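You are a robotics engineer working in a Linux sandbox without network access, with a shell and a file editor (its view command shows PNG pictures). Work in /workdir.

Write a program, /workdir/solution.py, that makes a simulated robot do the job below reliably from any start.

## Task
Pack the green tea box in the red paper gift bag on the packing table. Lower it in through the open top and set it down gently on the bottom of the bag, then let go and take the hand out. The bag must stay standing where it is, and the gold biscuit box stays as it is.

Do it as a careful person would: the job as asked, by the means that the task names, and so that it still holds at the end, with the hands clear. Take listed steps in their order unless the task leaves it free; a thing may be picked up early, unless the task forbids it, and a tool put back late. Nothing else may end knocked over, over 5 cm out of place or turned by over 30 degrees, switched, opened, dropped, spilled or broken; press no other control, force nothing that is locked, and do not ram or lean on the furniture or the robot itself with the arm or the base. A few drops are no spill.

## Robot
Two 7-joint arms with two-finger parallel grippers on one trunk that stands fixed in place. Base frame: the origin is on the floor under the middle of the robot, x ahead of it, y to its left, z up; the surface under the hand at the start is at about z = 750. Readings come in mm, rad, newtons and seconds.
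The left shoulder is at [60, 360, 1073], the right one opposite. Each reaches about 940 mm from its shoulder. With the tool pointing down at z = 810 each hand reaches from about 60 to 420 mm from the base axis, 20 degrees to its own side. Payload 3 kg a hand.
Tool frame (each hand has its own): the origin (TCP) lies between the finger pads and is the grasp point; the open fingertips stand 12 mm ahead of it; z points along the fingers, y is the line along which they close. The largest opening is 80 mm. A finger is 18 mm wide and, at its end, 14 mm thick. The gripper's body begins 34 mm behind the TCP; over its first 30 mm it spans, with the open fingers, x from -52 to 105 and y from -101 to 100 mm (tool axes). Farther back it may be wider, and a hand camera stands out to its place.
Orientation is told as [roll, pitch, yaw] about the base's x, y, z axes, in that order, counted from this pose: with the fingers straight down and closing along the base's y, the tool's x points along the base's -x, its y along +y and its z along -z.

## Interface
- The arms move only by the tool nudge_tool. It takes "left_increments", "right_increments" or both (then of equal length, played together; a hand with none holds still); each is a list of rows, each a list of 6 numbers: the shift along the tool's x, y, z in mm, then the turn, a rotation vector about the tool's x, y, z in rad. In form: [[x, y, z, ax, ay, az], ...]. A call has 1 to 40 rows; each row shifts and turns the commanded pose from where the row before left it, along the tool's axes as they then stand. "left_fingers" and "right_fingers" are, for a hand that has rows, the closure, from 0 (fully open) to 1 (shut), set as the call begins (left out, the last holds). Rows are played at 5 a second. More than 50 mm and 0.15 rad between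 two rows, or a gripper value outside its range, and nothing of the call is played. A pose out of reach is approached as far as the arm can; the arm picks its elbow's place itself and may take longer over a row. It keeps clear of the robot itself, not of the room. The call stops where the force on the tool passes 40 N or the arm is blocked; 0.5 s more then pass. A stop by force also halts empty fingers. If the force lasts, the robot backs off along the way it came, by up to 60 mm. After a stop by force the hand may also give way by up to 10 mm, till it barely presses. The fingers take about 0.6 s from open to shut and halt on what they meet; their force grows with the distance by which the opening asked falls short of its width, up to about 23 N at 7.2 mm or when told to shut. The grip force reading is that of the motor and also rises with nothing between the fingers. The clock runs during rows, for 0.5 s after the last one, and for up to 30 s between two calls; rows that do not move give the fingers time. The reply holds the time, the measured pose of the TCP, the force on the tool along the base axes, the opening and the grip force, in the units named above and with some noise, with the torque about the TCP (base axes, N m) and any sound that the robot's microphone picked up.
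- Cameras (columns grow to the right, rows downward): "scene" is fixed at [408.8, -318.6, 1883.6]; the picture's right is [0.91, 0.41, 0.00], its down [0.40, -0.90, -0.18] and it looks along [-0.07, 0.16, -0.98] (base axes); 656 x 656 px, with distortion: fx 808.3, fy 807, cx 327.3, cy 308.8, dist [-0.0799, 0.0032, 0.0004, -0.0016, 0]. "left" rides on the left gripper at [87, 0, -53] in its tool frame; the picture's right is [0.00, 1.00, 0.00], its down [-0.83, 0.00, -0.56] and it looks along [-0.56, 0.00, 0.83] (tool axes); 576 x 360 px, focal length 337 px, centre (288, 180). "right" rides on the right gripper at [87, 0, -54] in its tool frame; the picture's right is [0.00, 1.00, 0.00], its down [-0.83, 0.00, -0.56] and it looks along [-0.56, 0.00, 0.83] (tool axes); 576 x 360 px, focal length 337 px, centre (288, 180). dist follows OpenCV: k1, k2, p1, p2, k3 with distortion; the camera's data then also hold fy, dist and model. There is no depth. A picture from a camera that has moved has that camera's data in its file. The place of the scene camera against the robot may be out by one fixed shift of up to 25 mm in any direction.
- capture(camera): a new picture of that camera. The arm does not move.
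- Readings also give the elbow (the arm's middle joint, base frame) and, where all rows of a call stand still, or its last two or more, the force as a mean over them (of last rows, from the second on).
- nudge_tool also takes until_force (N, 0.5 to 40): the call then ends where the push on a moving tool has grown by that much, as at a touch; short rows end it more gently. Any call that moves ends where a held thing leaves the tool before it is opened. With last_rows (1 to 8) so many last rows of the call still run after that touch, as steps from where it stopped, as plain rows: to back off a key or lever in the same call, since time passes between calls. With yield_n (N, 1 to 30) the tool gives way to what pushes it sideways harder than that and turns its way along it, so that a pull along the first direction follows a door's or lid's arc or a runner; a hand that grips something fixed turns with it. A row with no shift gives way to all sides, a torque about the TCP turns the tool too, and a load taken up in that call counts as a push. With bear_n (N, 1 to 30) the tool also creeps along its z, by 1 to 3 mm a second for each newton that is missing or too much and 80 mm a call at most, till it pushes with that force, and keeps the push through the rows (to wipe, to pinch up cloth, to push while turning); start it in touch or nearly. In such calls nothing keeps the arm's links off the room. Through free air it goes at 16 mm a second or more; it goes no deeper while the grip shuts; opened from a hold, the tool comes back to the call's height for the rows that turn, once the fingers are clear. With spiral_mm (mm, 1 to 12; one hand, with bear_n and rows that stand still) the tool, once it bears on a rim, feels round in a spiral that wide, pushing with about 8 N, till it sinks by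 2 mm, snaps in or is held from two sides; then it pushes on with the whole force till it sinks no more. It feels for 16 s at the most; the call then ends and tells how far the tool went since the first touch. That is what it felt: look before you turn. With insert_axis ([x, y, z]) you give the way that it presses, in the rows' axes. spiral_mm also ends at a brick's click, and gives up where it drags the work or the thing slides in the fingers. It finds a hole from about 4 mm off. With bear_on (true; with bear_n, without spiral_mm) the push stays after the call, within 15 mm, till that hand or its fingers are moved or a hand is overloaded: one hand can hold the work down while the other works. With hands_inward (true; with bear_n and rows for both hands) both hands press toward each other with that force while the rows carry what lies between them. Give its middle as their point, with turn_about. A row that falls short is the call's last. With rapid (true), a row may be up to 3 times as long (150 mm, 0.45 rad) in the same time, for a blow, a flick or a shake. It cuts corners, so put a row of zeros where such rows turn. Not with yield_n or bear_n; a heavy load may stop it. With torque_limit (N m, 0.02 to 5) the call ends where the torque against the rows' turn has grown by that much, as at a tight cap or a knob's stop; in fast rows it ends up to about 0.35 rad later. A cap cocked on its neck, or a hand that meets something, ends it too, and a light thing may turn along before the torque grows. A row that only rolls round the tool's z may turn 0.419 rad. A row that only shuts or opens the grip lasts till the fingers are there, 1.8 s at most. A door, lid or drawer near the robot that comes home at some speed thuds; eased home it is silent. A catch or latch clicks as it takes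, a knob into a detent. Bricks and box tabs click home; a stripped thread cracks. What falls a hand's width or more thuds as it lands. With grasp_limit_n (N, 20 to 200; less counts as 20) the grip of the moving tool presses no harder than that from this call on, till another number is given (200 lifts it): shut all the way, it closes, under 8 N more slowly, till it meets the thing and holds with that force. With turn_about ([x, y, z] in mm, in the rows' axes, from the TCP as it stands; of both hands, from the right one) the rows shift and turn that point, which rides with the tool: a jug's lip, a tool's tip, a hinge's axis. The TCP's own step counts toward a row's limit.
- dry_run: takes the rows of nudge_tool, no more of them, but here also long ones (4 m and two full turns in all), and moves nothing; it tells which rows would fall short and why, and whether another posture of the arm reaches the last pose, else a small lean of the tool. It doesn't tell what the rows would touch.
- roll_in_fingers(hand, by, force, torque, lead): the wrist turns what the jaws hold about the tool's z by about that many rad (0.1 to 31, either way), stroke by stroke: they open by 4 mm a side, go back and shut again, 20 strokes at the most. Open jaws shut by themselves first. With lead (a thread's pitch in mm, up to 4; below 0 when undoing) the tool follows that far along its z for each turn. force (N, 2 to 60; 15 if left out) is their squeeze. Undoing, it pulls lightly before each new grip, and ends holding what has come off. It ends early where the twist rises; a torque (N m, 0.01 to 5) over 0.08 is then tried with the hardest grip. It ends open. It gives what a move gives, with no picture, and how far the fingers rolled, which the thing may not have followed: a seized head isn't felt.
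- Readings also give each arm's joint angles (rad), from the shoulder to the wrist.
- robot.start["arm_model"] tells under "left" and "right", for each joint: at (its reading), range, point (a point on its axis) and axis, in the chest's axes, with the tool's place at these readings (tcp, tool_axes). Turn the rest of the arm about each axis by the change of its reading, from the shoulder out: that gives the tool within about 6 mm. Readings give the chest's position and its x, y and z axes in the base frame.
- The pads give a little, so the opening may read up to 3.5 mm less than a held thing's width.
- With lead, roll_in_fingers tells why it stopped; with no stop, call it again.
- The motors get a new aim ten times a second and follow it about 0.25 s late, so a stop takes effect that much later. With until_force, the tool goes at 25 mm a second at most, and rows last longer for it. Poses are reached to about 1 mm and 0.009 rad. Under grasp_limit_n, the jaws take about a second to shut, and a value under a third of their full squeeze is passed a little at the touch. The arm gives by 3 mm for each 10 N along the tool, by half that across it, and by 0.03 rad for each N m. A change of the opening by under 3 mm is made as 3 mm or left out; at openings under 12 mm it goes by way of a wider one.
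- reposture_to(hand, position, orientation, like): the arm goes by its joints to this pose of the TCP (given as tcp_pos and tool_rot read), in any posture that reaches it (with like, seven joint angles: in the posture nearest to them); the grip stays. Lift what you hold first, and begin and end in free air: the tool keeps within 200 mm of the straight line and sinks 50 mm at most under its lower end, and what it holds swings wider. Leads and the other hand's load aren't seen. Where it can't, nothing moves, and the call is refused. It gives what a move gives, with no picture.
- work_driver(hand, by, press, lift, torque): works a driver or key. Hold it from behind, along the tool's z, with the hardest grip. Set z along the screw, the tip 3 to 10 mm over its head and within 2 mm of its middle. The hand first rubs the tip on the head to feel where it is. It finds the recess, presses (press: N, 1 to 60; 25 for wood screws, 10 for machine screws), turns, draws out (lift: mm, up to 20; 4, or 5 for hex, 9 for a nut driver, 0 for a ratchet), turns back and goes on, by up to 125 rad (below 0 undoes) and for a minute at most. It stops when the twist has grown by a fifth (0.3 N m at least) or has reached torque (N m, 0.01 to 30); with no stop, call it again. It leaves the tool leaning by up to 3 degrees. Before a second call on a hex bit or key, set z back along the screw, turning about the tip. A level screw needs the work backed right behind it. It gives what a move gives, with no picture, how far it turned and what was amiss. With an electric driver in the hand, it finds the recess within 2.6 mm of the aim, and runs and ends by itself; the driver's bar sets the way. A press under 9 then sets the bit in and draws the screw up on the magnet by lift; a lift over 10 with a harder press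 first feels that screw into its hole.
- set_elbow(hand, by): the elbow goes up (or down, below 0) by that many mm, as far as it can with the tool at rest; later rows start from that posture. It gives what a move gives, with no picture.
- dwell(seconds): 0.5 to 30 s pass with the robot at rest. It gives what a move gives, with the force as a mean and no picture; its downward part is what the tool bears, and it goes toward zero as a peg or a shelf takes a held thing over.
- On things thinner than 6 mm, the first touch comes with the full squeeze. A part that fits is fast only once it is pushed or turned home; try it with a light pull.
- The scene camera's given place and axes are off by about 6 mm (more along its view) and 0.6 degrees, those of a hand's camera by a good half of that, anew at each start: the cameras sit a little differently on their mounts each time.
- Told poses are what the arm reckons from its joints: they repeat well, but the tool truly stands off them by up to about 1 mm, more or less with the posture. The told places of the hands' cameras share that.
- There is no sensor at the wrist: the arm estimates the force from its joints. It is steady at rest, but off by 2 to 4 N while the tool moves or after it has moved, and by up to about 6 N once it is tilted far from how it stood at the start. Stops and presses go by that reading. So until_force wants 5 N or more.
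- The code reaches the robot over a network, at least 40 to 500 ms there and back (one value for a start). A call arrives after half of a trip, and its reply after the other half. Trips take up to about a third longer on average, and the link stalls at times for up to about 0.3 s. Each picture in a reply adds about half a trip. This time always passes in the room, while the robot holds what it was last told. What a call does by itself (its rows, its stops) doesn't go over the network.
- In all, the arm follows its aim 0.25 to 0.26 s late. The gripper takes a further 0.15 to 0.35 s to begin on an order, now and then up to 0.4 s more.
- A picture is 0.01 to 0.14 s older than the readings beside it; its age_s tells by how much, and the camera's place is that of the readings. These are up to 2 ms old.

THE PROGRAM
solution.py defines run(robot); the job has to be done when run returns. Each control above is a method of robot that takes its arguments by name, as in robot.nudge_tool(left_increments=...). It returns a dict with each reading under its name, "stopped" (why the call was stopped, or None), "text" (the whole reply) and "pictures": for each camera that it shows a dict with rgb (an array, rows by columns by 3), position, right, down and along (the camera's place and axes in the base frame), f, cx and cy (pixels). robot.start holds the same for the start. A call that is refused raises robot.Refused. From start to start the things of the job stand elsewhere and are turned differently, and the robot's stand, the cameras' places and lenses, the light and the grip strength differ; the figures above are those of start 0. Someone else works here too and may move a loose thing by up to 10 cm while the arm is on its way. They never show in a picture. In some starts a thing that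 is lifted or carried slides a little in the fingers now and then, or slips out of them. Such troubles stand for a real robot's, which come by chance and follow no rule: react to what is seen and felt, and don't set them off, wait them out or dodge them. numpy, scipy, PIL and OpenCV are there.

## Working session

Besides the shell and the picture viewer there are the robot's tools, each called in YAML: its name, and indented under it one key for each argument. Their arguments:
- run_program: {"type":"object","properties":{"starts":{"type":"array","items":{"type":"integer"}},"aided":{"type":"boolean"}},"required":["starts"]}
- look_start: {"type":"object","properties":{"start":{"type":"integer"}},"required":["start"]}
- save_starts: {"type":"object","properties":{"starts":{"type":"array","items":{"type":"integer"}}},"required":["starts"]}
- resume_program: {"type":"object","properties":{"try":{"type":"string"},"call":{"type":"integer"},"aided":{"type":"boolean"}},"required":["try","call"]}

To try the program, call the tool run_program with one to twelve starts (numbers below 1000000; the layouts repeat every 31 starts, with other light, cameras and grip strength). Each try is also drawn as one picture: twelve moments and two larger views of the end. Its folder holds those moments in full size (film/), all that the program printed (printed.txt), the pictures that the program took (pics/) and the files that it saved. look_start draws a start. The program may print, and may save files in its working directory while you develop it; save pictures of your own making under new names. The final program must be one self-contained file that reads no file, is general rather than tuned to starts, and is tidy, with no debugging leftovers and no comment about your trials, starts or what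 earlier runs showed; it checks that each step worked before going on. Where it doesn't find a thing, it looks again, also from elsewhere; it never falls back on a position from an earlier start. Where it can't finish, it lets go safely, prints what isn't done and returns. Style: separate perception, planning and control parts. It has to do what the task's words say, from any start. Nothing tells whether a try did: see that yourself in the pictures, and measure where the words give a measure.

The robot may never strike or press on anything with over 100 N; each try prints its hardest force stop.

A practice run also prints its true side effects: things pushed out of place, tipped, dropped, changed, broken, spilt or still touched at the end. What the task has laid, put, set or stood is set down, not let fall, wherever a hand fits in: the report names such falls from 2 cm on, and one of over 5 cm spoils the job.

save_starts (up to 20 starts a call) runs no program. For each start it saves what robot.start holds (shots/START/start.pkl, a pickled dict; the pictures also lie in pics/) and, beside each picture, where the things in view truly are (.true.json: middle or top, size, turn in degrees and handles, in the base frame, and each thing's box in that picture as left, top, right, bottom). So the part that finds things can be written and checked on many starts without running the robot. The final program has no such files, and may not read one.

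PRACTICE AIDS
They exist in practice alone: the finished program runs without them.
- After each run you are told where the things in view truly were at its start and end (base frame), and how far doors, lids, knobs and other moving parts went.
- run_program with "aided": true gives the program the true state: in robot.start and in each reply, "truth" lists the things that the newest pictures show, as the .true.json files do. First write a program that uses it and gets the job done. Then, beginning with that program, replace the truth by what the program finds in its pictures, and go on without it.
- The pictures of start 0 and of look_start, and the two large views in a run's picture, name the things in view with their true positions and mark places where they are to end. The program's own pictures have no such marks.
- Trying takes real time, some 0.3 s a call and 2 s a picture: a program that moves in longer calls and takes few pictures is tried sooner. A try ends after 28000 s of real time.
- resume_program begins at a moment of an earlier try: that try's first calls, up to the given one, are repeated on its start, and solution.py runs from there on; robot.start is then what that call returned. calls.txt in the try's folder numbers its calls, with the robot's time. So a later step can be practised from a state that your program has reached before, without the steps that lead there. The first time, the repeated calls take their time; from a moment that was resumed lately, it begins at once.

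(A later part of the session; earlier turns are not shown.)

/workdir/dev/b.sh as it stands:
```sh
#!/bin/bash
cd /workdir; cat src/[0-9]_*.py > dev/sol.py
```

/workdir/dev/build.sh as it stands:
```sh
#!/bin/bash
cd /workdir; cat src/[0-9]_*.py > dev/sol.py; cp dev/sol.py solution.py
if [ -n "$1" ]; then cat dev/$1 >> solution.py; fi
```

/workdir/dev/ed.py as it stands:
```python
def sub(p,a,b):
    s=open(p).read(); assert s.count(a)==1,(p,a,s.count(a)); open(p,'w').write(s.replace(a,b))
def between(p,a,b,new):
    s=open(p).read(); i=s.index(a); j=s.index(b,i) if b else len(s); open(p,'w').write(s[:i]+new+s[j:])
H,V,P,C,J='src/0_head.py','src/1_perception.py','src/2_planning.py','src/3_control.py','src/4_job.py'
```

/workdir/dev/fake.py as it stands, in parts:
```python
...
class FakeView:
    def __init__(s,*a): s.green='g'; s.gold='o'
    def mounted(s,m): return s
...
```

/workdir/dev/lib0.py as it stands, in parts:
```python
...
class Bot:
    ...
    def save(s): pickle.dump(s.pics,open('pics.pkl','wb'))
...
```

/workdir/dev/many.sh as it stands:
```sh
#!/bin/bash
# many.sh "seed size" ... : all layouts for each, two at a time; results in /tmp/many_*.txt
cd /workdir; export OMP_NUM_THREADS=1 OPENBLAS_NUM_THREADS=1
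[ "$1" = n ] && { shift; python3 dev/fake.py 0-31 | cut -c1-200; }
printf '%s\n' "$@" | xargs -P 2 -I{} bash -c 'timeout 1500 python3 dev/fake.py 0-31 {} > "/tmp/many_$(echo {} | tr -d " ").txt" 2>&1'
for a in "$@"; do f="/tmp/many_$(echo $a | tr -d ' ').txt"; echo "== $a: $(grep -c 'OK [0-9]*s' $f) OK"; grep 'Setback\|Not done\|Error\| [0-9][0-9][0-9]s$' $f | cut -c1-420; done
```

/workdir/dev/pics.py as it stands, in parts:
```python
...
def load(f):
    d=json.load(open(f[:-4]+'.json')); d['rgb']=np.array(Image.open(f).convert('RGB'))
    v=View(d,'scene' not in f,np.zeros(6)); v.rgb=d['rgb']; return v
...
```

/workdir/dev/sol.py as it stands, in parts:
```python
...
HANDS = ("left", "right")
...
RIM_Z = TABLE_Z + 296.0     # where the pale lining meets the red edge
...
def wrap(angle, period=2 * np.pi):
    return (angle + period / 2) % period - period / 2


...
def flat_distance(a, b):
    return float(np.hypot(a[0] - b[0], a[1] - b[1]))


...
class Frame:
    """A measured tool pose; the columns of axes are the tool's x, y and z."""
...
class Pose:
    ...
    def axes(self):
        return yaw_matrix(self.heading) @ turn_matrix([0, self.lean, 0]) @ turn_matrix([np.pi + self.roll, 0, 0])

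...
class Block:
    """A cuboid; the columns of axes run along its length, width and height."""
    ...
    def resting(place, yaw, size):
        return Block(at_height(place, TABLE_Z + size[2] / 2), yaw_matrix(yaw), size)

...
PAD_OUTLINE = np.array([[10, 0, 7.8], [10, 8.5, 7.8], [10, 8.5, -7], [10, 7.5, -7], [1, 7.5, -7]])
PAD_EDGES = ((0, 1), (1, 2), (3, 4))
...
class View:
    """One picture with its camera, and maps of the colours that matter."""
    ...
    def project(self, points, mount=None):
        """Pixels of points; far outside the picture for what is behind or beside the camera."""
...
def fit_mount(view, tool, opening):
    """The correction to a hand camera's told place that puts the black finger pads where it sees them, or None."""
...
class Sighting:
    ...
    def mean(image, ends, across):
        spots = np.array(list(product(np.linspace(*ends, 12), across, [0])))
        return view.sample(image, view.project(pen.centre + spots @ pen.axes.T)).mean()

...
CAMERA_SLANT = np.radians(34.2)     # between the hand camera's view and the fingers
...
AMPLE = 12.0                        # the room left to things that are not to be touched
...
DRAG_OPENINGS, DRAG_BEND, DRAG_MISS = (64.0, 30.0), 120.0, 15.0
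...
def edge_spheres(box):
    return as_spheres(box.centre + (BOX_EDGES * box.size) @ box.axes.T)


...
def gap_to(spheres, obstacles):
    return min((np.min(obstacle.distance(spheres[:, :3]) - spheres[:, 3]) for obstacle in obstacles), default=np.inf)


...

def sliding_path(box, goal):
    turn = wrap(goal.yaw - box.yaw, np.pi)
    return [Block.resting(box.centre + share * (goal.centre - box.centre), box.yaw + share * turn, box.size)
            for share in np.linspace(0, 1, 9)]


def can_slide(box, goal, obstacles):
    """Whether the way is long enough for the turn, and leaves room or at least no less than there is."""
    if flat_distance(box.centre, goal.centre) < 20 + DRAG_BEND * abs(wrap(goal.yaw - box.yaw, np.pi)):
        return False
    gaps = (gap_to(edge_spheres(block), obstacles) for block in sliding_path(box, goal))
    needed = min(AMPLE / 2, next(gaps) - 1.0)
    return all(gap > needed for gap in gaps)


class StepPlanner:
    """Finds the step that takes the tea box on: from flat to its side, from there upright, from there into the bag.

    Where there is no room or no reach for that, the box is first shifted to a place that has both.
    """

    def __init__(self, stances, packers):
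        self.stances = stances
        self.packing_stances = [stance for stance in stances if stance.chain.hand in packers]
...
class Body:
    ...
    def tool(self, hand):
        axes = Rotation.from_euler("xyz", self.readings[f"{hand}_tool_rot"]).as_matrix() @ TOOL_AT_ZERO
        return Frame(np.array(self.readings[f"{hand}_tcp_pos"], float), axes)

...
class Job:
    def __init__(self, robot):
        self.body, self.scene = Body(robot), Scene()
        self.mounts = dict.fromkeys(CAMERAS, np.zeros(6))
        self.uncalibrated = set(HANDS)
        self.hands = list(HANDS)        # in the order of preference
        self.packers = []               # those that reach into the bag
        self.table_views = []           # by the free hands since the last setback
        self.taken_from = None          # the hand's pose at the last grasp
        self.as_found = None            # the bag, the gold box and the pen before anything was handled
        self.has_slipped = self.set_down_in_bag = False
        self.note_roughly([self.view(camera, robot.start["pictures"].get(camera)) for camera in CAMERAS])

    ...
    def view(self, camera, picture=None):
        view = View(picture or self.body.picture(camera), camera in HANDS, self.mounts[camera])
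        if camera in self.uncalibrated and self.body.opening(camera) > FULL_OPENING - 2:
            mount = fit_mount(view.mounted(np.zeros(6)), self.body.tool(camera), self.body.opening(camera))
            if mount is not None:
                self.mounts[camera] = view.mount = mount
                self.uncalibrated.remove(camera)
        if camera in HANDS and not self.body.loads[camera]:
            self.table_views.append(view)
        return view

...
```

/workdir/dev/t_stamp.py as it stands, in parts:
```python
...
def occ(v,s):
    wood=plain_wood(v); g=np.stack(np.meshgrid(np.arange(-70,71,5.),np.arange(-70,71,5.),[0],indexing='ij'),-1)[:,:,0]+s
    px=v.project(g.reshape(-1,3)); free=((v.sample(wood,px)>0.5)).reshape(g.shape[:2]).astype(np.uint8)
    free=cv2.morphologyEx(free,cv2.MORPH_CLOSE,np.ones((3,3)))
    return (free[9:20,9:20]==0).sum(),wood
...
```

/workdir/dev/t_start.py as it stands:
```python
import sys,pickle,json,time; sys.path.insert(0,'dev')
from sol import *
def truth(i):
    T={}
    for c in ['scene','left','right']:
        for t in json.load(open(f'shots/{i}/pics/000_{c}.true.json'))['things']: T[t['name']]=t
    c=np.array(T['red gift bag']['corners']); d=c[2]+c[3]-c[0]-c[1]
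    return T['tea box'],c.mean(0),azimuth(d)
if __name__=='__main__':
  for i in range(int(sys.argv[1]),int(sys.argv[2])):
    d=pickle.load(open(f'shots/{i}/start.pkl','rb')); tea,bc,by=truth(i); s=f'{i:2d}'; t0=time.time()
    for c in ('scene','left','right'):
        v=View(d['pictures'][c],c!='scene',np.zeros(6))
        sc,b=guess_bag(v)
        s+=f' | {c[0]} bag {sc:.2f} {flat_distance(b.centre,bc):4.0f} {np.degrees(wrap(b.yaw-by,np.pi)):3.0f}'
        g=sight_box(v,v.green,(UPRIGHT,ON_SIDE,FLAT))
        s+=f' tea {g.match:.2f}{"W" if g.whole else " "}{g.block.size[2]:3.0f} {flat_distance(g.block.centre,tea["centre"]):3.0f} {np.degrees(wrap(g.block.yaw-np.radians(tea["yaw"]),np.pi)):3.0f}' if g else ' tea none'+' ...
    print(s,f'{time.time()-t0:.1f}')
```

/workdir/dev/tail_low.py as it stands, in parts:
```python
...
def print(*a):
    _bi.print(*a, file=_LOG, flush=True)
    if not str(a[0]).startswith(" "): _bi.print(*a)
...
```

View /workdir/dev/m.png

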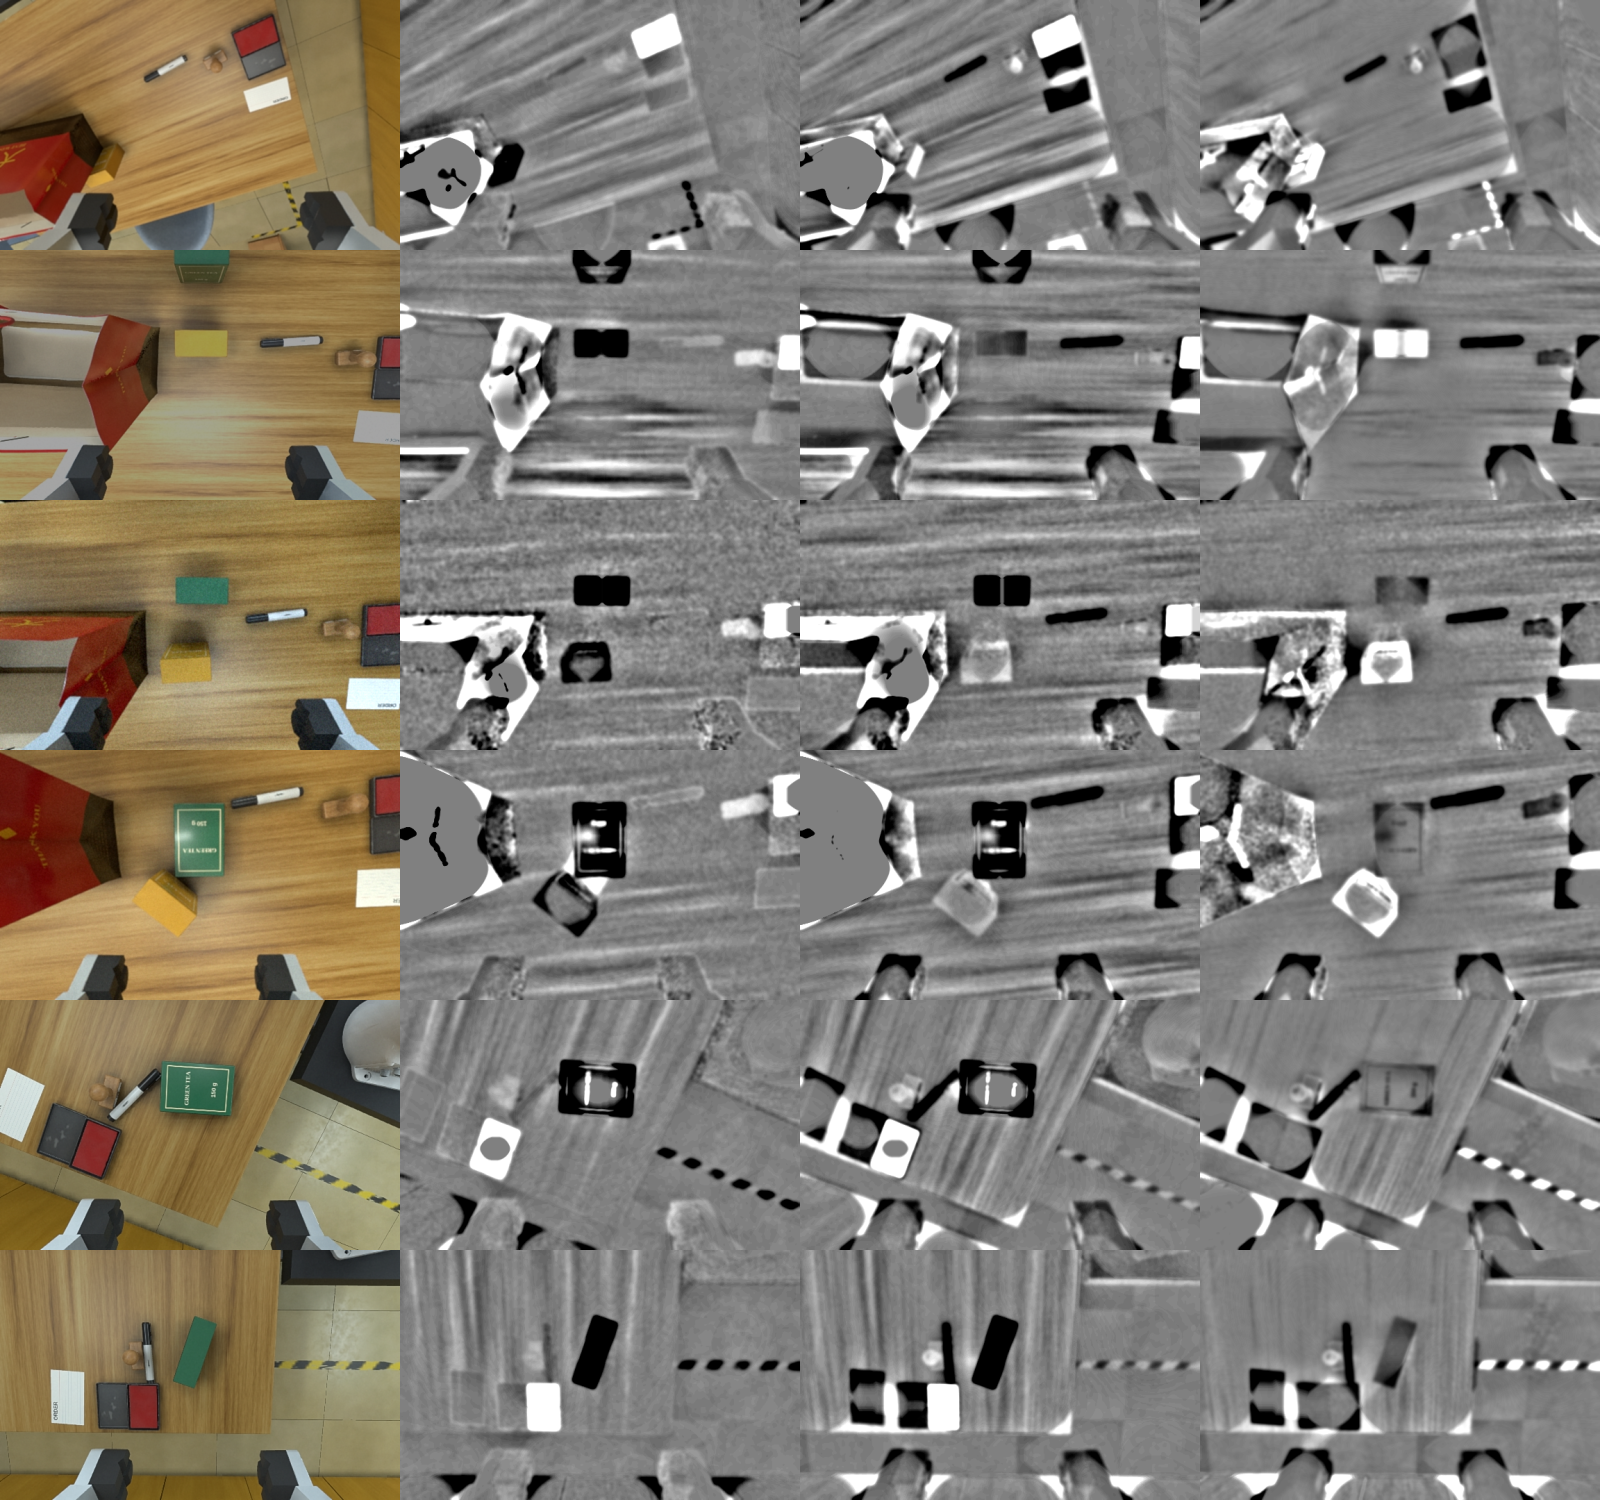

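```bash
cd /workdir && cat > dev/t_stamp3.py <<'E'
import sys; sys.path.insert(0,'dev')
from t_stamp import *
import t_stamp
old=plain_wood
def make(th,k):
    def stands_out(colour,by):
        image=np.clip(128+200*cv2.GaussianBlur(colour,(0,0),2),0,255).astype(np.uint8)
        return (image.astype(np.float32)-cv2.medianBlur(image,71))/200
    def new(view):
        wood = (view.redness > 0.05) & (view.redness < 0.45) & (np.abs(view.blueness - view.wood_blueness) < 0.3)
        smooth = cv2.morphologyEx(view.brightness, cv2.MORPH_GRADIENT, np.ones((3, 3))) < 0.3
        odd=(stands_out(view.magenta,0)>0.045)|(stands_out(view.blueness-view.wood_blueness,0)<-th)
        other=cv2.morphologyEx(odd.astype(np.uint8),cv2.MORPH_OPEN,np.ones((k,k)))>0
        return cv2.erode((wood & smooth & ~other).astype(np.uint8), np.ones((3, 3)))
    return new
V=[(View(p,True,np.zeros(6)),s,run,k,p) for run,k,s,p in D if p['position'][2]>RIM_Z]
base=[old(v)[:v.free_rows] for v,*_ in V]
for th,k in ((9,9),(.08,9),(.06,9),(.045,9),(.035,9)):
    f=make(th,k); t_stamp.plain_wood=f; R=[occ(v,s) for v,s,*_ in V]
    loss=np.array([1-w[:v.free_rows].sum()/b.sum() for (n,w),b,(v,*_) in zip(R,base,V)])
    print(th,k,'loss',np.percentile(loss,[50,90,100]).round(3),[(run[9:],kk,int(n)) for (n,w),(v,s,run,kk,p) in zip(R,V) if run[9:] in('115','180') and kk in (25,11,26,14,17,22)])
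f=make(float(sys.argv[1]),9); T=[]
order=sorted(range(len(V)),key=lambda i:f(V[i][0])[:V[i][0].free_rows].sum()/base[i].sum())
for i in order[:24:2]+[i for i,x in enumerate(V) if x[2][9:] in('115','180') and x[3] in (25,11,26,22)]:
    v,s,run,k,p=V[i]; im=p['rgb'].astype(float); im=np.clip(im*min(110/im.mean(),2),0,255).astype(np.uint8)
    im[(old(v)>0)&(f(v)==0)]=(255,0,255); T.append(cv2.resize(im,(400,250),interpolation=cv2.INTER_AREA))
T+=[T[0]*0]*(-len(T)%4)
Image.fromarray(np.vstack([np.hstack(T[i:i+4]) for i in range(0,len(T),4)])).save('dev/m.png')
E
python3 dev/t_stamp3.py 0.045
```

```text
187
9 9 loss [-0.     0.     0.001] [('115', 25, 0), ('180', 11, 13), ('180', 14, 46), ('180', 26, 40)]
0.08 9 loss [0.023 0.037 0.051] [('115', 25, 27), ('180', 11, 13), ('180', 14, 46), ('180', 26, 56)]
0.06 9 loss [0.031 0.047 0.065] [('115', 25, 34), ('180', 11, 28), ('180', 14, 46), ('180', 26, 73)]
0.045 9 loss [0.045 0.067 0.084] [('115', 25, 41), ('180', 11, 33), ('180', 14, 69), ('180', 26, 79)]
0.035 9 loss [0.063 0.089 0.107] [('115', 25, 41), ('180', 11, 46), ('180', 14, 77), ('180', 26, 83)]
```

View /workdir/dev/m.png

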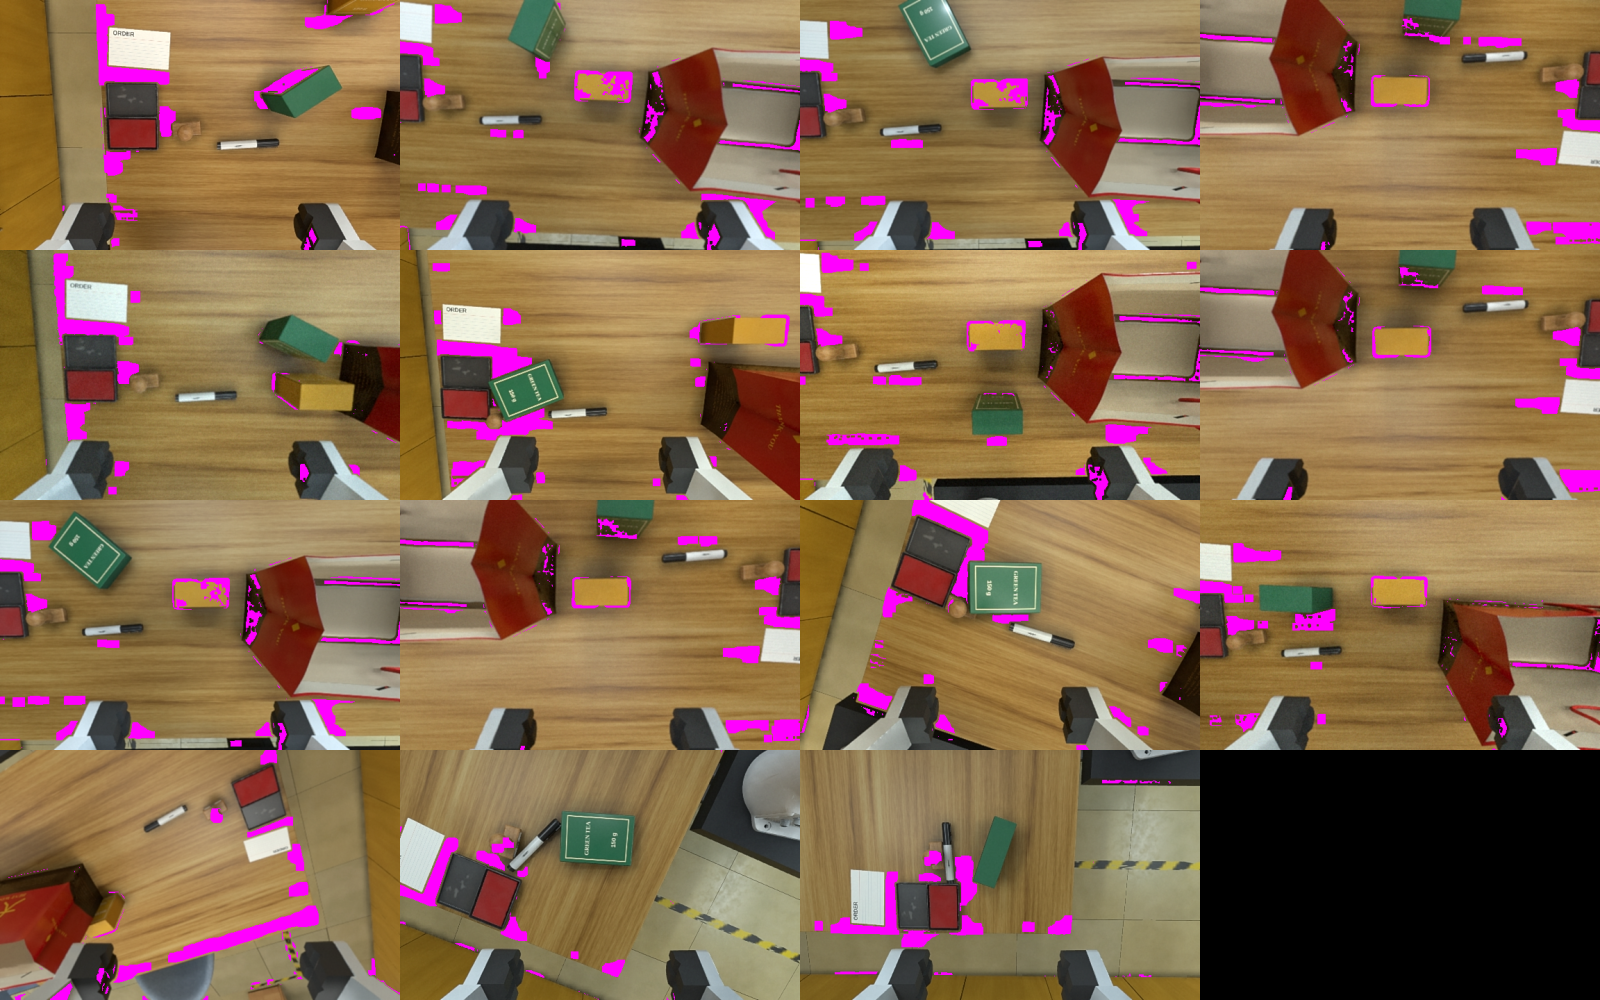

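```bash
cd /workdir && python3 - <<'E'
import sys; sys.path.insert(0,'dev')
from ed import *
sub(P,'''def sliding_path(box, goal):
    turn = wrap(goal.yaw - box.yaw, np.pi)
    return [Block.resting(box.centre + share * (goal.centre - box.centre), box.yaw + share * turn, box.size)
            for share in np.linspace(0, 1, 9)]
''','''def sliding_path(box, goal, count=9):
    turn = wrap(goal.yaw - box.yaw, np.pi)
    return [Block.resting(box.centre + share * (goal.centre - box.centre), box.yaw + share * turn, box.size)
            for share in np.linspace(0, 1, count)]
''')
between(P,'def can_slide','class StepPlanner','''def can_slide(box, goal, obstacles):
    """Whether the way is long enough for the turn, and leaves room to each obstacle or no less than there is."""
    length = flat_distance(box.centre, goal.centre)
    if length < 20 + DRAG_BEND * abs(wrap(goal.yaw - box.yaw, np.pi)):
        return False
    swept = np.vstack([edge_spheres(block) for block in sliding_path(box, goal, 2 + int(length / 12))])
    return all(gap_to(swept, [obstacle]) > min(AMPLE / 2, gap_to(edge_spheres(box), [obstacle]) - 1.0)
               for obstacle in obstacles)


''')
sub(J,'''        if camera in HANDS and not self.body.loads[camera]:
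''','''        if camera in HANDS and not self.body.loads[camera] and view.origin[2] > RIM_Z:
''')
sub(J,"# by the free hands since the last setback","# from above by the free hands, since the last setback")
E
bash dev/b.sh; python3 dev/t_slide.py; time bash dev/many.sh n "1 f" "2 f" 2>&1 | grep -v "^ *[0-9]* .*: [^S]*OK [0-9]*s$"
```

```text
bag [ 79.4 111.9 142.7 173.9 204.4 235.  265.4 294.2 321.7]
gold [ -5.    6.   15.8  45.7  79.7 114.4 149.4 184.7 219. ]
clutter [21.1 27.3  0.   9.2 15.2 20.2 24.  31.2 37.4]
can_slide False
bag [318.7 310.4 302.5 295.8 290.4 286.5 284.1 283.3 284. ]
gold [208.1 206.2 201.4 194.  184.  172.6 162.9 155.2 149.9]
clutter [88.8 84.6 76.3 68.4 63.1 59.  55.3 52.7 51.4]
can_slide True
Traceback (most recent call last):
  File "/workdir/dev/fake.py", line 102, in <module>
    run_case(i,*((int(a[1]),{'u':UPRIGHT,'s':ON_SIDE,'f':FLAT}[a[2]]) if len(a)>1 else ()))
    ~~~~~~~~^^^^^^^^^^^^^^^^^^^^^^^^^^^^^^^^^^^^^^^^^^^^^^^^^^^^^^^^^^^^^^^^^^^^^^^^^^^^^^^
  File "/workdir/dev/fake.py", line 97, in run_case
    J(Robot(d)).run()
    ~^^^^^^^^^^
  File "/workdir/dev/sol.py", line 1538, in __init__
    self.note_roughly([self.view(camera, robot.start["pictures"].get(camera)) for camera in CAMERAS])
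                       ~~~~~~~~~^^^^^^^^^^^^^^^^^^^^^^^^^^^^^^^^^^^^^^^^^^^^^
  File "/workdir/dev/sol.py", line 1549, in view
    if camera in HANDS and not self.body.loads[camera] and view.origin[2] > RIM_Z:
                                                           ^^^^^^^^^^^
AttributeError: 'FakeView' object has no attribute 'origin'
== 1 f: 0 OK
AttributeError: 'FakeView' object has no attribute 'origin'
== 2 f: 0 OK
AttributeError: 'FakeView' object has no attribute 'origin'
real	0m0.877s
user	0m1.164s
sys	0m0.100s
```

```bash
cd /workdir && sed -i "s/def __init__(s,\*a): s.green='g'; s.gold='o'/def __init__(s,*a): s.green='g'; s.gold='o'; s.origin=[0,0,2000]/" dev/fake.py; time bash dev/many.sh n "1 f" "2 f" 2>&1 | grep -v "^ *[0-9]* .*: [^S]*OK [0-9]*s$"
```

```text
== 1 f: 28 OK
 1 [959. 332.] y-34 h45: rep0.6 | Setback: no arm finds a way to take the box into the bag. | Setback: no arm finds a way to take the box into the bag. | Not done: the tea box is not packed in the bag. 4s
 7 [318. 205.] y-65 h45: Drag r g15 2s ln-15 [310. 120.] y85 h45 | Setback: no arm finds a way to take the box into the bag. | Setback: no arm finds a way to take the box into the bag. | Not done: the tea box is not packed in the bag. 10s
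25 [330. 182.] y72 h45: Drag r g15 2s ln15 [310. 270.] y-78 h45 | Setback: no arm finds a way to take the box into the bag. | Setback: no arm finds a way to take the box into the bag. | Not done: the tea box is not packed in the bag. 16s
== 2 f: 30 OK
10 [654. 255.] y37 h45: Drag l g3 17s ln-30 [730. 210.] y7 h45 | Setback: no arm finds a way to take the box into the bag. | Setback: no arm finds a way to take the box into the bag. | Not done: the tea box is not packed in the bag. 28s
real	3m30.330s
user	5m38.731s
sys	0m12.282s
```

```bash
cd /workdir && grep -v '^ ' runs/064_start126/log.txt | cut -c1-140; grep -n "held thing left" runs/064_start126/log.txt | cut -c1-120;  grep -c pic runs/064_start126/log.txt; grep "fit_rim" runs/064_start126/log.txt | tail -26 | head -8
```

```text
Move h130 r ln-50 o18 w70 gap38 to [425.5 -72.6]
Pack h130 r ln22 o28 w70 gap62
Setback: the load slipped out of the fingers.
Move h130 r ln0 o18 w70 gap26 to [354.7 -80.5]
Pack h130 r ln22 o28 w70 gap88
Setback: the load slipped out of the fingers.
Pack h130 r ln22 o28 w70 gap54
Setback: the load slipped out of the fingers.
Setback: the bag's rim could not be made out.
Setback: the bag's rim could not be made out.
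Setback: the bag's rim could not be made out.
Setback: the bag's rim could not be made out.
Setback: the bag's rim could not be made out.
Setback: the bag's rim could not be made out.
Not done: the tea box is not packed in the bag.
71:  t92 r 5r [ 437.1 -116.2  923.3] hd105 ln22 w11.3 F[-0.3, 0.8, -2.3] q[-0.93, -0.62, 1.63, 2.44, 0.36, 0.86, 1.71] s
122:  t173 r 6r [ 383.5 -100.9  931. ] hd146 ln22 w0.0 F[0.3, 0.6, -1.1] q[-0.58, -1.25, 1.52, 2.63, 1.13, 0.99, 0.64] s
147:  t216 r 40r [ 462.3 -288.2 1211.8] hd-56 ln22 w8.7 F[1.0, 1.3, 0.5] q[-0.08, -0.36, 0.07, 2.08, 0.34, 1.64, -2.18] 
49
    fit_rim: [ 501.1 -402.2 1046. ] y86.6 m0.96 len930 ends255
    fit_rim: [ 502.1 -400.5 1046. ] y86.7 m0.96 len920 ends240
    fit_rim: [ 506.1 -396.5 1046. ] y86.8 m0.44 len440 ends150
    fit_rim: [ 506.6 -396.4 1046. ] y86.8 m0.42 len420 ends155
    fit_rim: [ 505.9 -396.3 1046. ] y87.0 m0.50 len500 ends155
    fit_rim: [ 506.2 -396.3 1046. ] y86.9 m0.38 len375 ends135
    fit_rim: [ 507. -396. 1046.] y86.6 m0.41 len410 ends150
    fit_rim: [ 506.7 -396.3 1046. ] y86.7 m0.42 len420 ends155
```

View /workdir/runs/064_start126/film.png

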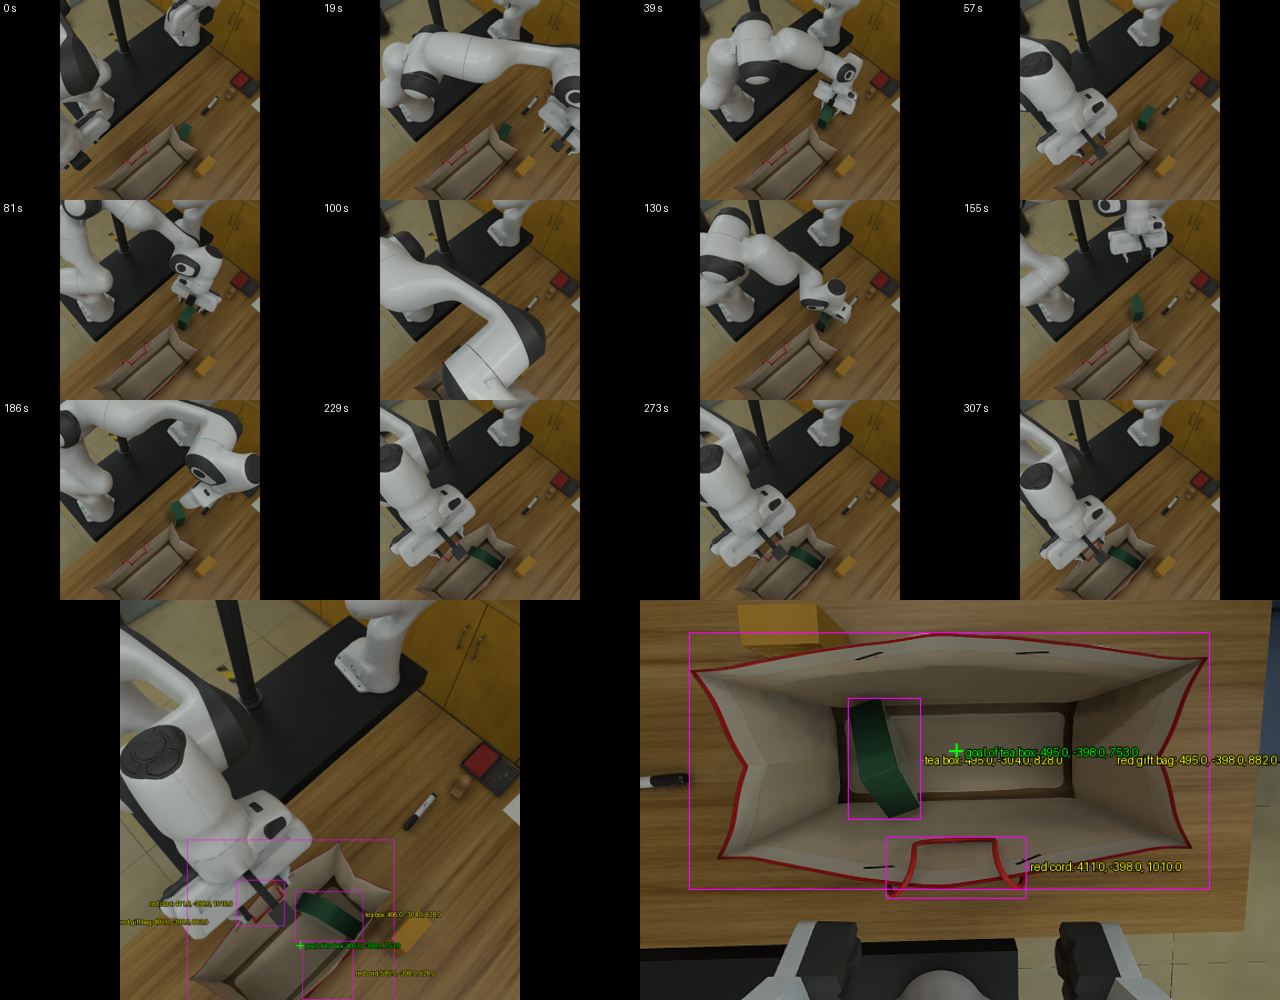

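```bash
cd /workdir && bash dev/build.sh && rm -rf dev/src_v16 && cp -r src dev/src_v16 && python3 -m py_compile solution.py && awk 'length>120' solution.py | wc -l; grep -n "open(\|pickle\|truth" solution.py; ls runs | sed 's/.*start//' | sort -n | uniq | tail -8 | tr '\n' ' '
```

```text
0
186 187 188 189 190 191 192 193 
```

run_program:
  starts: [200,201,202,203,204,205,206,207,208,209,210,211]

```text
start 200: the program ran to its end; ended at 82 s after 24 calls; force stops 0; side effects: none; picture: runs/066_start200/film.png
truly, at the start (base frame, mm): tea box middle [480.0, -5.0, 815.0], turned -148.0 degrees; red gift bag middle [501.0, -350.0, 883.0]; red cord middle [437.0, -346.0, 1009.0]
truly, at the end (base frame, mm): tea box middle [487.0, -294.0, 816.0], turned 169.0 degrees; red gift bag middle [501.0, -350.0, 883.0]; red cord middle [437.0, -347.0, 1009.0]
The tea box is packed in the bag.

start 201: the program ran to its end; ended at 1224 s after 410 calls; force stops 1, the hardest at 40 N; side effects: none; picture: runs/066_start201/film.png
truly, at the start (base frame, mm): tea box middle [582.0, 55.0, 815.0], turned 124.0 degrees; red gift bag middle [501.0, -350.0, 883.0]; red cord middle [437.0, -346.0, 1009.0]
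truly, at the end (base frame, mm): tea box middle [486.0, -398.0, 816.0], turned -178.0 degrees; red gift bag middle [501.0, -350.0, 883.0]; biscuit box middle [785.0, -68.0, 815.0], turned -70.0 degrees; red cord middle [582.0, -355.0, 928.0]; red cord middle [436.0, -344.0, 1010.0]
Setback: the load slipped out of the fingers.
Setback: the other arm can't get out of the way.
Setback: the load slipped out of the fingers.
Setback: the tea box has moved.
Setback: the tea box has moved.
Setback: a move of the right hand ended early (the arm fell short).
Setback: a move of the right hand ended early (the arm fell short).
Setback: the load slipped out of the fingers.
Setback: the load slipped out of the fingers.
The tea box is packed in the bag.

start 202: the program ran to its end; ended at 79 s after 24 calls; force stops 0; side effects: none; picture: runs/066_start202/film.png
truly, at the start (base frame, mm): tea box middle [584.0, 335.0, 815.0], turned -165.0 degrees; red gift bag middle [501.0, -50.0, 883.0]; red cord middle [437.0, -46.0, 1009.0]
truly, at the end (base frame, mm): tea box middle [490.0, 5.0, 816.0], turned 172.0 degrees; red gift bag middle [501.0, -50.0, 883.0]; red cord middle [437.0, -47.0, 1009.0]; red cord middle [582.0, -55.0, 928.0]
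The tea box is packed in the bag.

start 203: the program ran to its end; ended at 117 s after 43 calls; force stops 0; side effects: none; picture: runs/066_start203/film.png
truly, at the start (base frame, mm): tea box middle [589.0, -96.0, 815.0], turned -111.0 degrees; red gift bag middle [501.0, -350.0, 883.0]; red cord middle [437.0, -346.0, 1009.0]
truly, at the end (base frame, mm): tea box middle [492.0, -297.0, 816.0], turned 171.0 degrees; red gift bag middle [501.0, -350.0, 883.0]; red cord middle [436.0, -347.0, 1009.0]; red cord middle [582.0, -355.0, 928.0]
The tea box is packed in the bag.

start 204: the program ran to its end; ended at 86 s after 26 calls; force stops 0; side effects: none; picture: runs/066_start204/film.png
truly, at the start (base frame, mm): tea box middle [567.0, 50.0, 815.0], turned 155.0 degrees; red gift bag middle [501.0, -300.0, 883.0]; red cord middle [437.0, -296.0, 1009.0]
truly, at the end (base frame, mm): tea box middle [493.0, -245.0, 816.0], turned -8.0 degrees; red gift bag middle [502.0, -300.0, 883.0]; red cord middle [437.0, -296.0, 1009.0]
The tea box is packed in the bag.

start 205: the program ran to its end; ended at 119 s after 43 calls; force stops 0; side effects: none; picture: runs/066_start205/film.png
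truly, at the start (base frame, mm): tea box middle [493.0, 326.0, 815.0], turned 110.0 degrees; red gift bag middle [501.0, 50.0, 883.0]; red cord middle [437.0, 54.0, 1009.0]; red cord middle [582.0, 45.0, 928.0]
truly, at the end (base frame, mm): tea box middle [489.0, -6.0, 816.0], turned 1.0 degrees; red gift bag middle [501.0, 50.0, 883.0]; red cord middle [437.0, 53.0, 1009.0]; red cord middle [582.0, 46.0, 928.0]
The tea box is packed in the bag.

start 206: the program ran to its end; ended at 83 s after 27 calls; force stops 0; side effects: none; picture: runs/066_start206/film.png
truly, at the start (base frame, mm): tea box middle [319.0, -120.0, 815.0], turned -90.0 degrees; red gift bag middle [501.0, -400.0, 883.0]; red cord middle [437.0, -396.0, 1009.0]
truly, at the end (base frame, mm): tea box middle [482.0, -450.0, 816.0], turned -178.0 degrees; red gift bag middle [501.0, -400.0, 883.0]; red cord middle [437.0, -396.0, 1010.0]
The tea box is packed in the bag.

start 207: the program ran to its end; ended at 683 s after 208 calls; force stops 0; side effects: none; picture: runs/066_start207/film.png
truly, at the start (base frame, mm): tea box middle [566.0, 319.0, 815.0], turned -164.0 degrees; red gift bag middle [501.0, -50.0, 883.0]; red cord middle [437.0, -46.0, 1009.0]
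truly, at the end (base frame, mm): tea box middle [638.0, 106.0, 772.0], turned -154.0 degrees; red gift bag middle [501.0, -84.0, 883.0]; red cord middle [436.0, -78.0, 1009.0]
Setback: the load slipped out of the fingers.
Setback: the box has shifted in the fingers.
Setback: the load slipped out of the fingers.
Setback: no arm finds a way to take the box into the bag.
Setback: no arm finds a way to take the box into the bag.
Setback: no arm finds a way to take the box into the bag.
Setback: no arm finds a way to take the box into the bag.
Setback: no arm finds a way to take the box into the bag.
Not done: the tea box is not packed in the bag.

start 208: the program ran to its end; ended at 118 s after 46 calls; force stops 0; side effects: none; picture: runs/066_start208/film.png
truly, at the start (base frame, mm): tea box middle [632.0, 4.0, 815.0], turned 43.0 degrees; red gift bag middle [501.0, -350.0, 883.0]; red cord middle [437.0, -346.0, 1009.0]
truly, at the end (base frame, mm): tea box middle [490.0, -293.0, 816.0], turned 172.0 degrees; red gift bag middle [501.0, -350.0, 883.0]; red cord middle [437.0, -346.0, 1009.0]; red cord middle [582.0, -355.0, 928.0]; biscuit box middle [650.0, -192.0, 815.0], turned -90.0 degrees
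Setback: the load slipped out of the fingers.
The tea box is packed in the bag.

start 209: the program ran to its end; ended at 79 s after 25 calls; force stops 0; side effects: none; picture: runs/066_start209/film.png
truly, at the start (base frame, mm): tea box middle [591.0, 124.0, 815.0], turned -92.0 degrees; red gift bag middle [501.0, -350.0, 883.0]; red cord middle [437.0, -346.0, 1009.0]
truly, at the end (base frame, mm): tea box middle [490.0, -295.0, 816.0], turned -8.0 degrees; red gift bag middle [501.0, -350.0, 883.0]; red cord middle [437.0, -347.0, 1009.0]
The tea box is packed in the bag.

start 210: the program ran to its end; ended at 284 s after 122 calls; force stops 0; side effects: none; picture: runs/066_start210/film.png
truly, at the start (base frame, mm): tea box middle [515.0, 140.0, 815.0], turned -113.0 degrees; red gift bag middle [551.0, -100.0, 883.0]; red cord middle [487.0, -96.0, 1009.0]
truly, at the end (base frame, mm): tea box middle [515.0, 140.0, 815.0], turned -113.0 degrees; red gift bag middle [551.0, -100.0, 883.0]; biscuit box middle [595.0, 180.0, 815.0], turned -90.0 degrees; red cord middle [487.0, -96.0, 1009.0]; marker pen middle [515.0, 380.0, 759.0], turned -86.0 degrees
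Setback: the tea box is not between the fingers.
Setback: the tea box is not between the fingers.
Setback: the tea box is not between the fingers.
Setback: the tea box is not between the fingers.
Setback: the tea box has moved.
Setback: the tea box is not between the fingers.
Not done: the tea box is not packed in the bag.

start 211: the program ran to its end; ended at 149 s after 49 calls; force stops 0; side effects: none; picture: runs/066_start211/film.png
truly, at the start (base frame, mm): tea box middle [356.0, 330.0, 815.0], turned -90.0 degrees; red gift bag middle [501.0, 50.0, 883.0]; red cord middle [437.0, 54.0, 1009.0]
truly, at the end (base frame, mm): tea box middle [486.0, -3.0, 816.0], turned 2.0 degrees; red gift bag middle [501.0, 50.0, 883.0]; red cord middle [437.0, 53.0, 1009.0]; biscuit box middle [506.0, 330.0, 815.0], turned -90.0 degrees; marker pen middle [465.0, 530.0, 759.0], turned -86.0 degrees
Setback: the load slipped out of the fingers.
The tea box is packed in the bag.
```

```bash
cd /workdir && ls runs/066_start210/pics | head -40 | tr '\n' ' '; cat dev/sheet.py dev/pics.py; python3 dev/sheet.py runs/066_start210 0 16 4; cat runs/066_start210/pics/$(ls runs/066_start210/pics | grep json | sed -n 6p)
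```

```text
000_left.json 000_left.png 000_right.json 000_right.png 000_scene.json 000_scene.png 003_right.json 003_right.png 007_right.json 007_right.png 013_left.json 013_left.png 015_left.json 015_left.png 023_left.json 023_left.png 026_left.json 026_left.png 028_left.json 028_left.png 032_right.json 032_right.png 036_right.json 036_right.png 042_left.json 042_left.png 044_left.json 044_left.png 052_left.json 052_left.png 055_left.json 055_left.png 057_left.json 057_left.png 061_right.json 061_right.png 065_right.json 065_right.png 071_left.json 071_left.png import sys,glob,json,numpy as np,cv2
from PIL import Image
fs=[f for f in sorted(glob.glob(sys.argv[1]+'/pics/*.png')) if 'scene' not in f and '/000_' not in f]
a,b=int(sys.argv[2]),int(sys.argv[3]); cols=int(sys.argv[4]) if len(sys.argv)>4 else 4
w=1600//cols; h=w*360//576; T=[]
for f in fs[a:b]:
    im=cv2.resize(np.array(Image.open(f).convert('RGB')),(w,h),interpolation=cv2.INTER_AREA); cv2.putText(im,f.split('/')[-1][:5],(3,14),0,0.5,(255,255,0),1); T.append(im)
while len(T)%cols: T.append(np.zeros_like(T[0]))
Image.fromarray(np.vstack([np.hstack(T[i:i+cols]) for i in range(0,len(T),cols)])).save(sys.argv[5] if len(sys.argv)>5 else 'dev/m.png'); print(len(fs))
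import sys,glob,json; sys.path.insert(0,'dev')
from sol import *
from PIL import Image
np.set_printoptions(suppress=True,linewidth=200,precision=2)
def load(f):
    d=json.load(open(f[:-4]+'.json')); d['rgb']=np.array(Image.open(f).convert('RGB'))
    v=View(d,'scene' not in f,np.zeros(6)); v.rgb=d['rgb']; return v
def rectify(v,c,yaw,z,half=(100,40),cell=0.25):
    xs,ys=np.meshgrid(np.arange(-half[0],half[0],cell),np.arange(-half[1],half[1],cell))
    p=at_height(c,z)+xs.reshape(-1,1)*direction(yaw)-ys.reshape(-1,1)*direction(yaw+np.pi/2)
    px=v.project(p).astype(np.float32).reshape(*xs.shape,2)
    return cv2.remap(v.rgb,px,None,cv2.INTER_LINEAR)
38
{"position": [559.1, 237.2, 1011.3], "right": [0.9151, -0.403, 0.002], "down": [-0.3354, -0.7589, 0.5584], "along": [-0.2235, -0.5116, -0.8297], "f": 336.9, "cx": 288.0, "cy": 180.0, "age_s": 0.024}
```

View /workdir/dev/m.png

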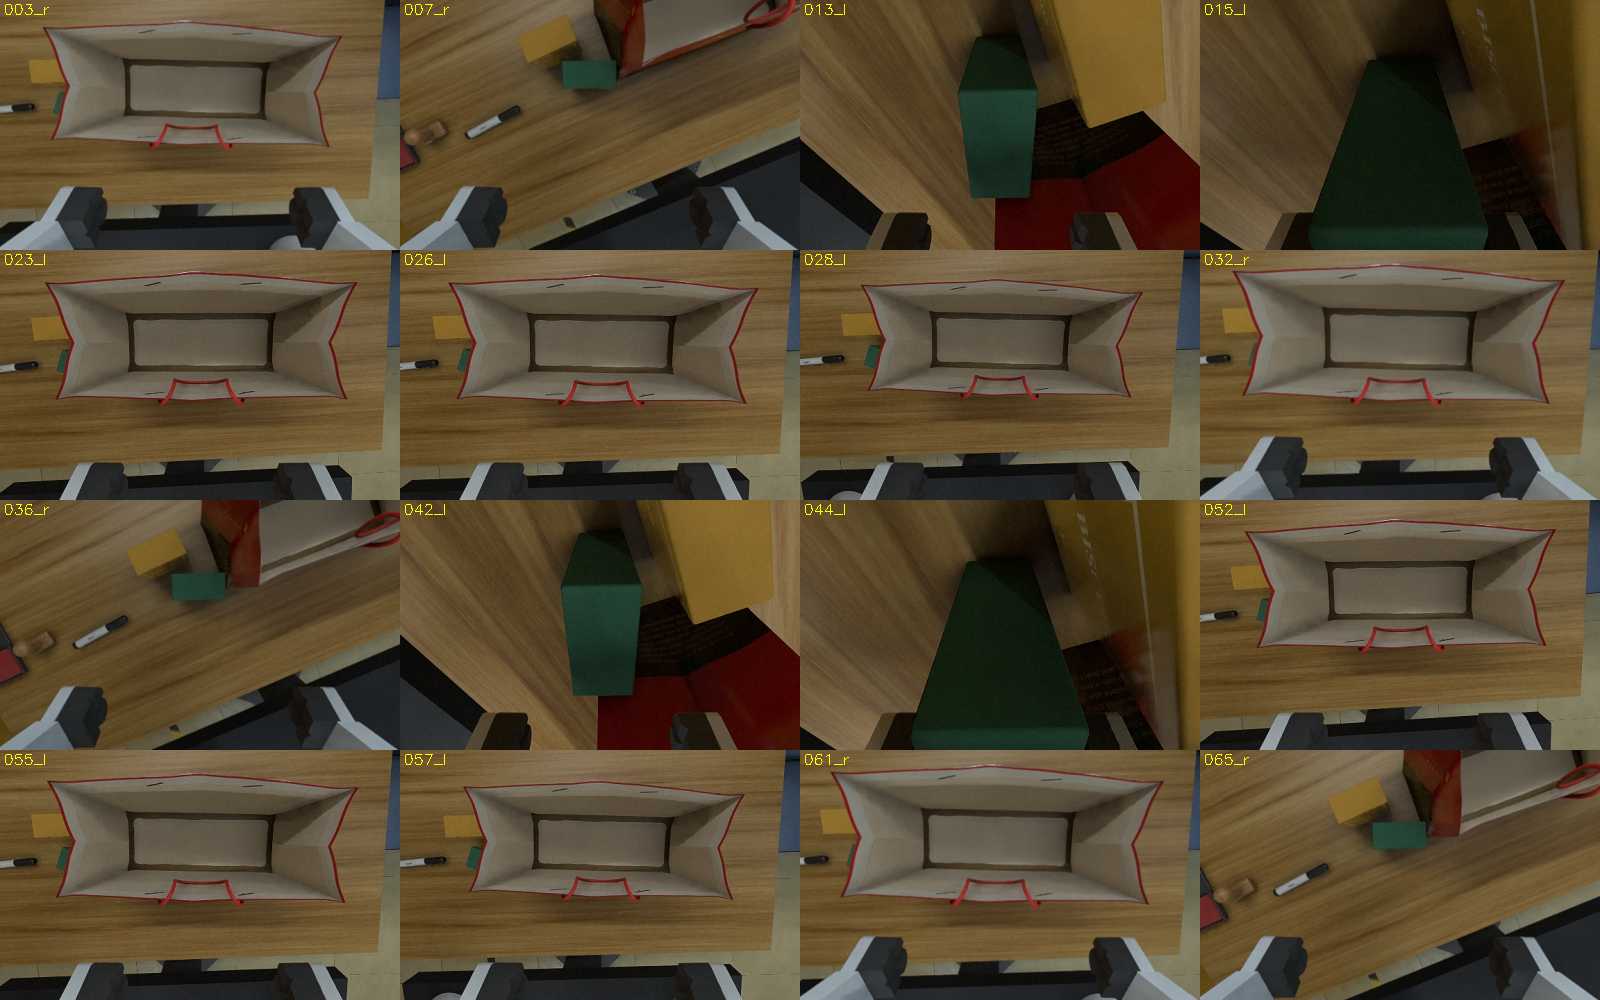

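```bash
cd /workdir && bash dev/b.sh; cat > dev/t_210.py <<'E'
import sys; sys.path.insert(0,'dev')
from pics import *
import sol
run='runs/066_start210/pics/'
def tool_of(v,hand):
    # tool from the camera's told place
    right,down,along=v.axes.T; s,c=np.sin(CAMERA_SLANT),np.cos(CAMERA_SLANT)
    x=-c*down-s*along; z=-s*down+c*along; A=np.column_stack([x,right,z]); return Frame(v.origin-A@np.array([87,0,-53.5]),A)
if __name__=='__main__':
  for f,w in (('000_left',80),('000_right',80),('003_right',80),('023_left',70),('026_left',70)):
    v=load(run+f+'.png'); print(f,fit_mount(v,tool_of(v,f),w))
  T=[]
  for f in ('000_left','000_right'):
    v=load(run+f+'.png'); tool=tool_of(v,f); m=fit_mount(v,tool,80)
    im=cv2.resize(np.clip(v.rgb*2.,0,255).astype(np.uint8),None,fx=2.5,fy=2.5)
    for mm,col in ((np.zeros(6),(255,0,0)),(m,(0,255,0))):
        if mm is None: continue
        for side in (1,-1):
            p=tool.point+((PAD_OUTLINE+[0,40,0])*[1,side,1])@tool.axes.T; q=((v.project(p,mm)+.5)*2.5).astype(int)
            for a,b in PAD_EDGES: cv2.line(im,tuple(map(int,q[a])),tuple(map(int,q[b])),col,1)
    T.append(im[550:])
  Image.fromarray(np.vstack(T)).save('dev/m.png')
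E
python3 dev/t_210.py
```

```text
000_left None
000_right [ 0.78  4.78  2.2  -0.   -0.   -0.  ]
003_right [ 0.69  4.78  2.23 -0.    0.   -0.  ]
023_left [-0.32 -5.86  0.31  0.   -0.   -0.  ]
026_left [-0.32 -5.86  0.31  0.   -0.   -0.  ]
```

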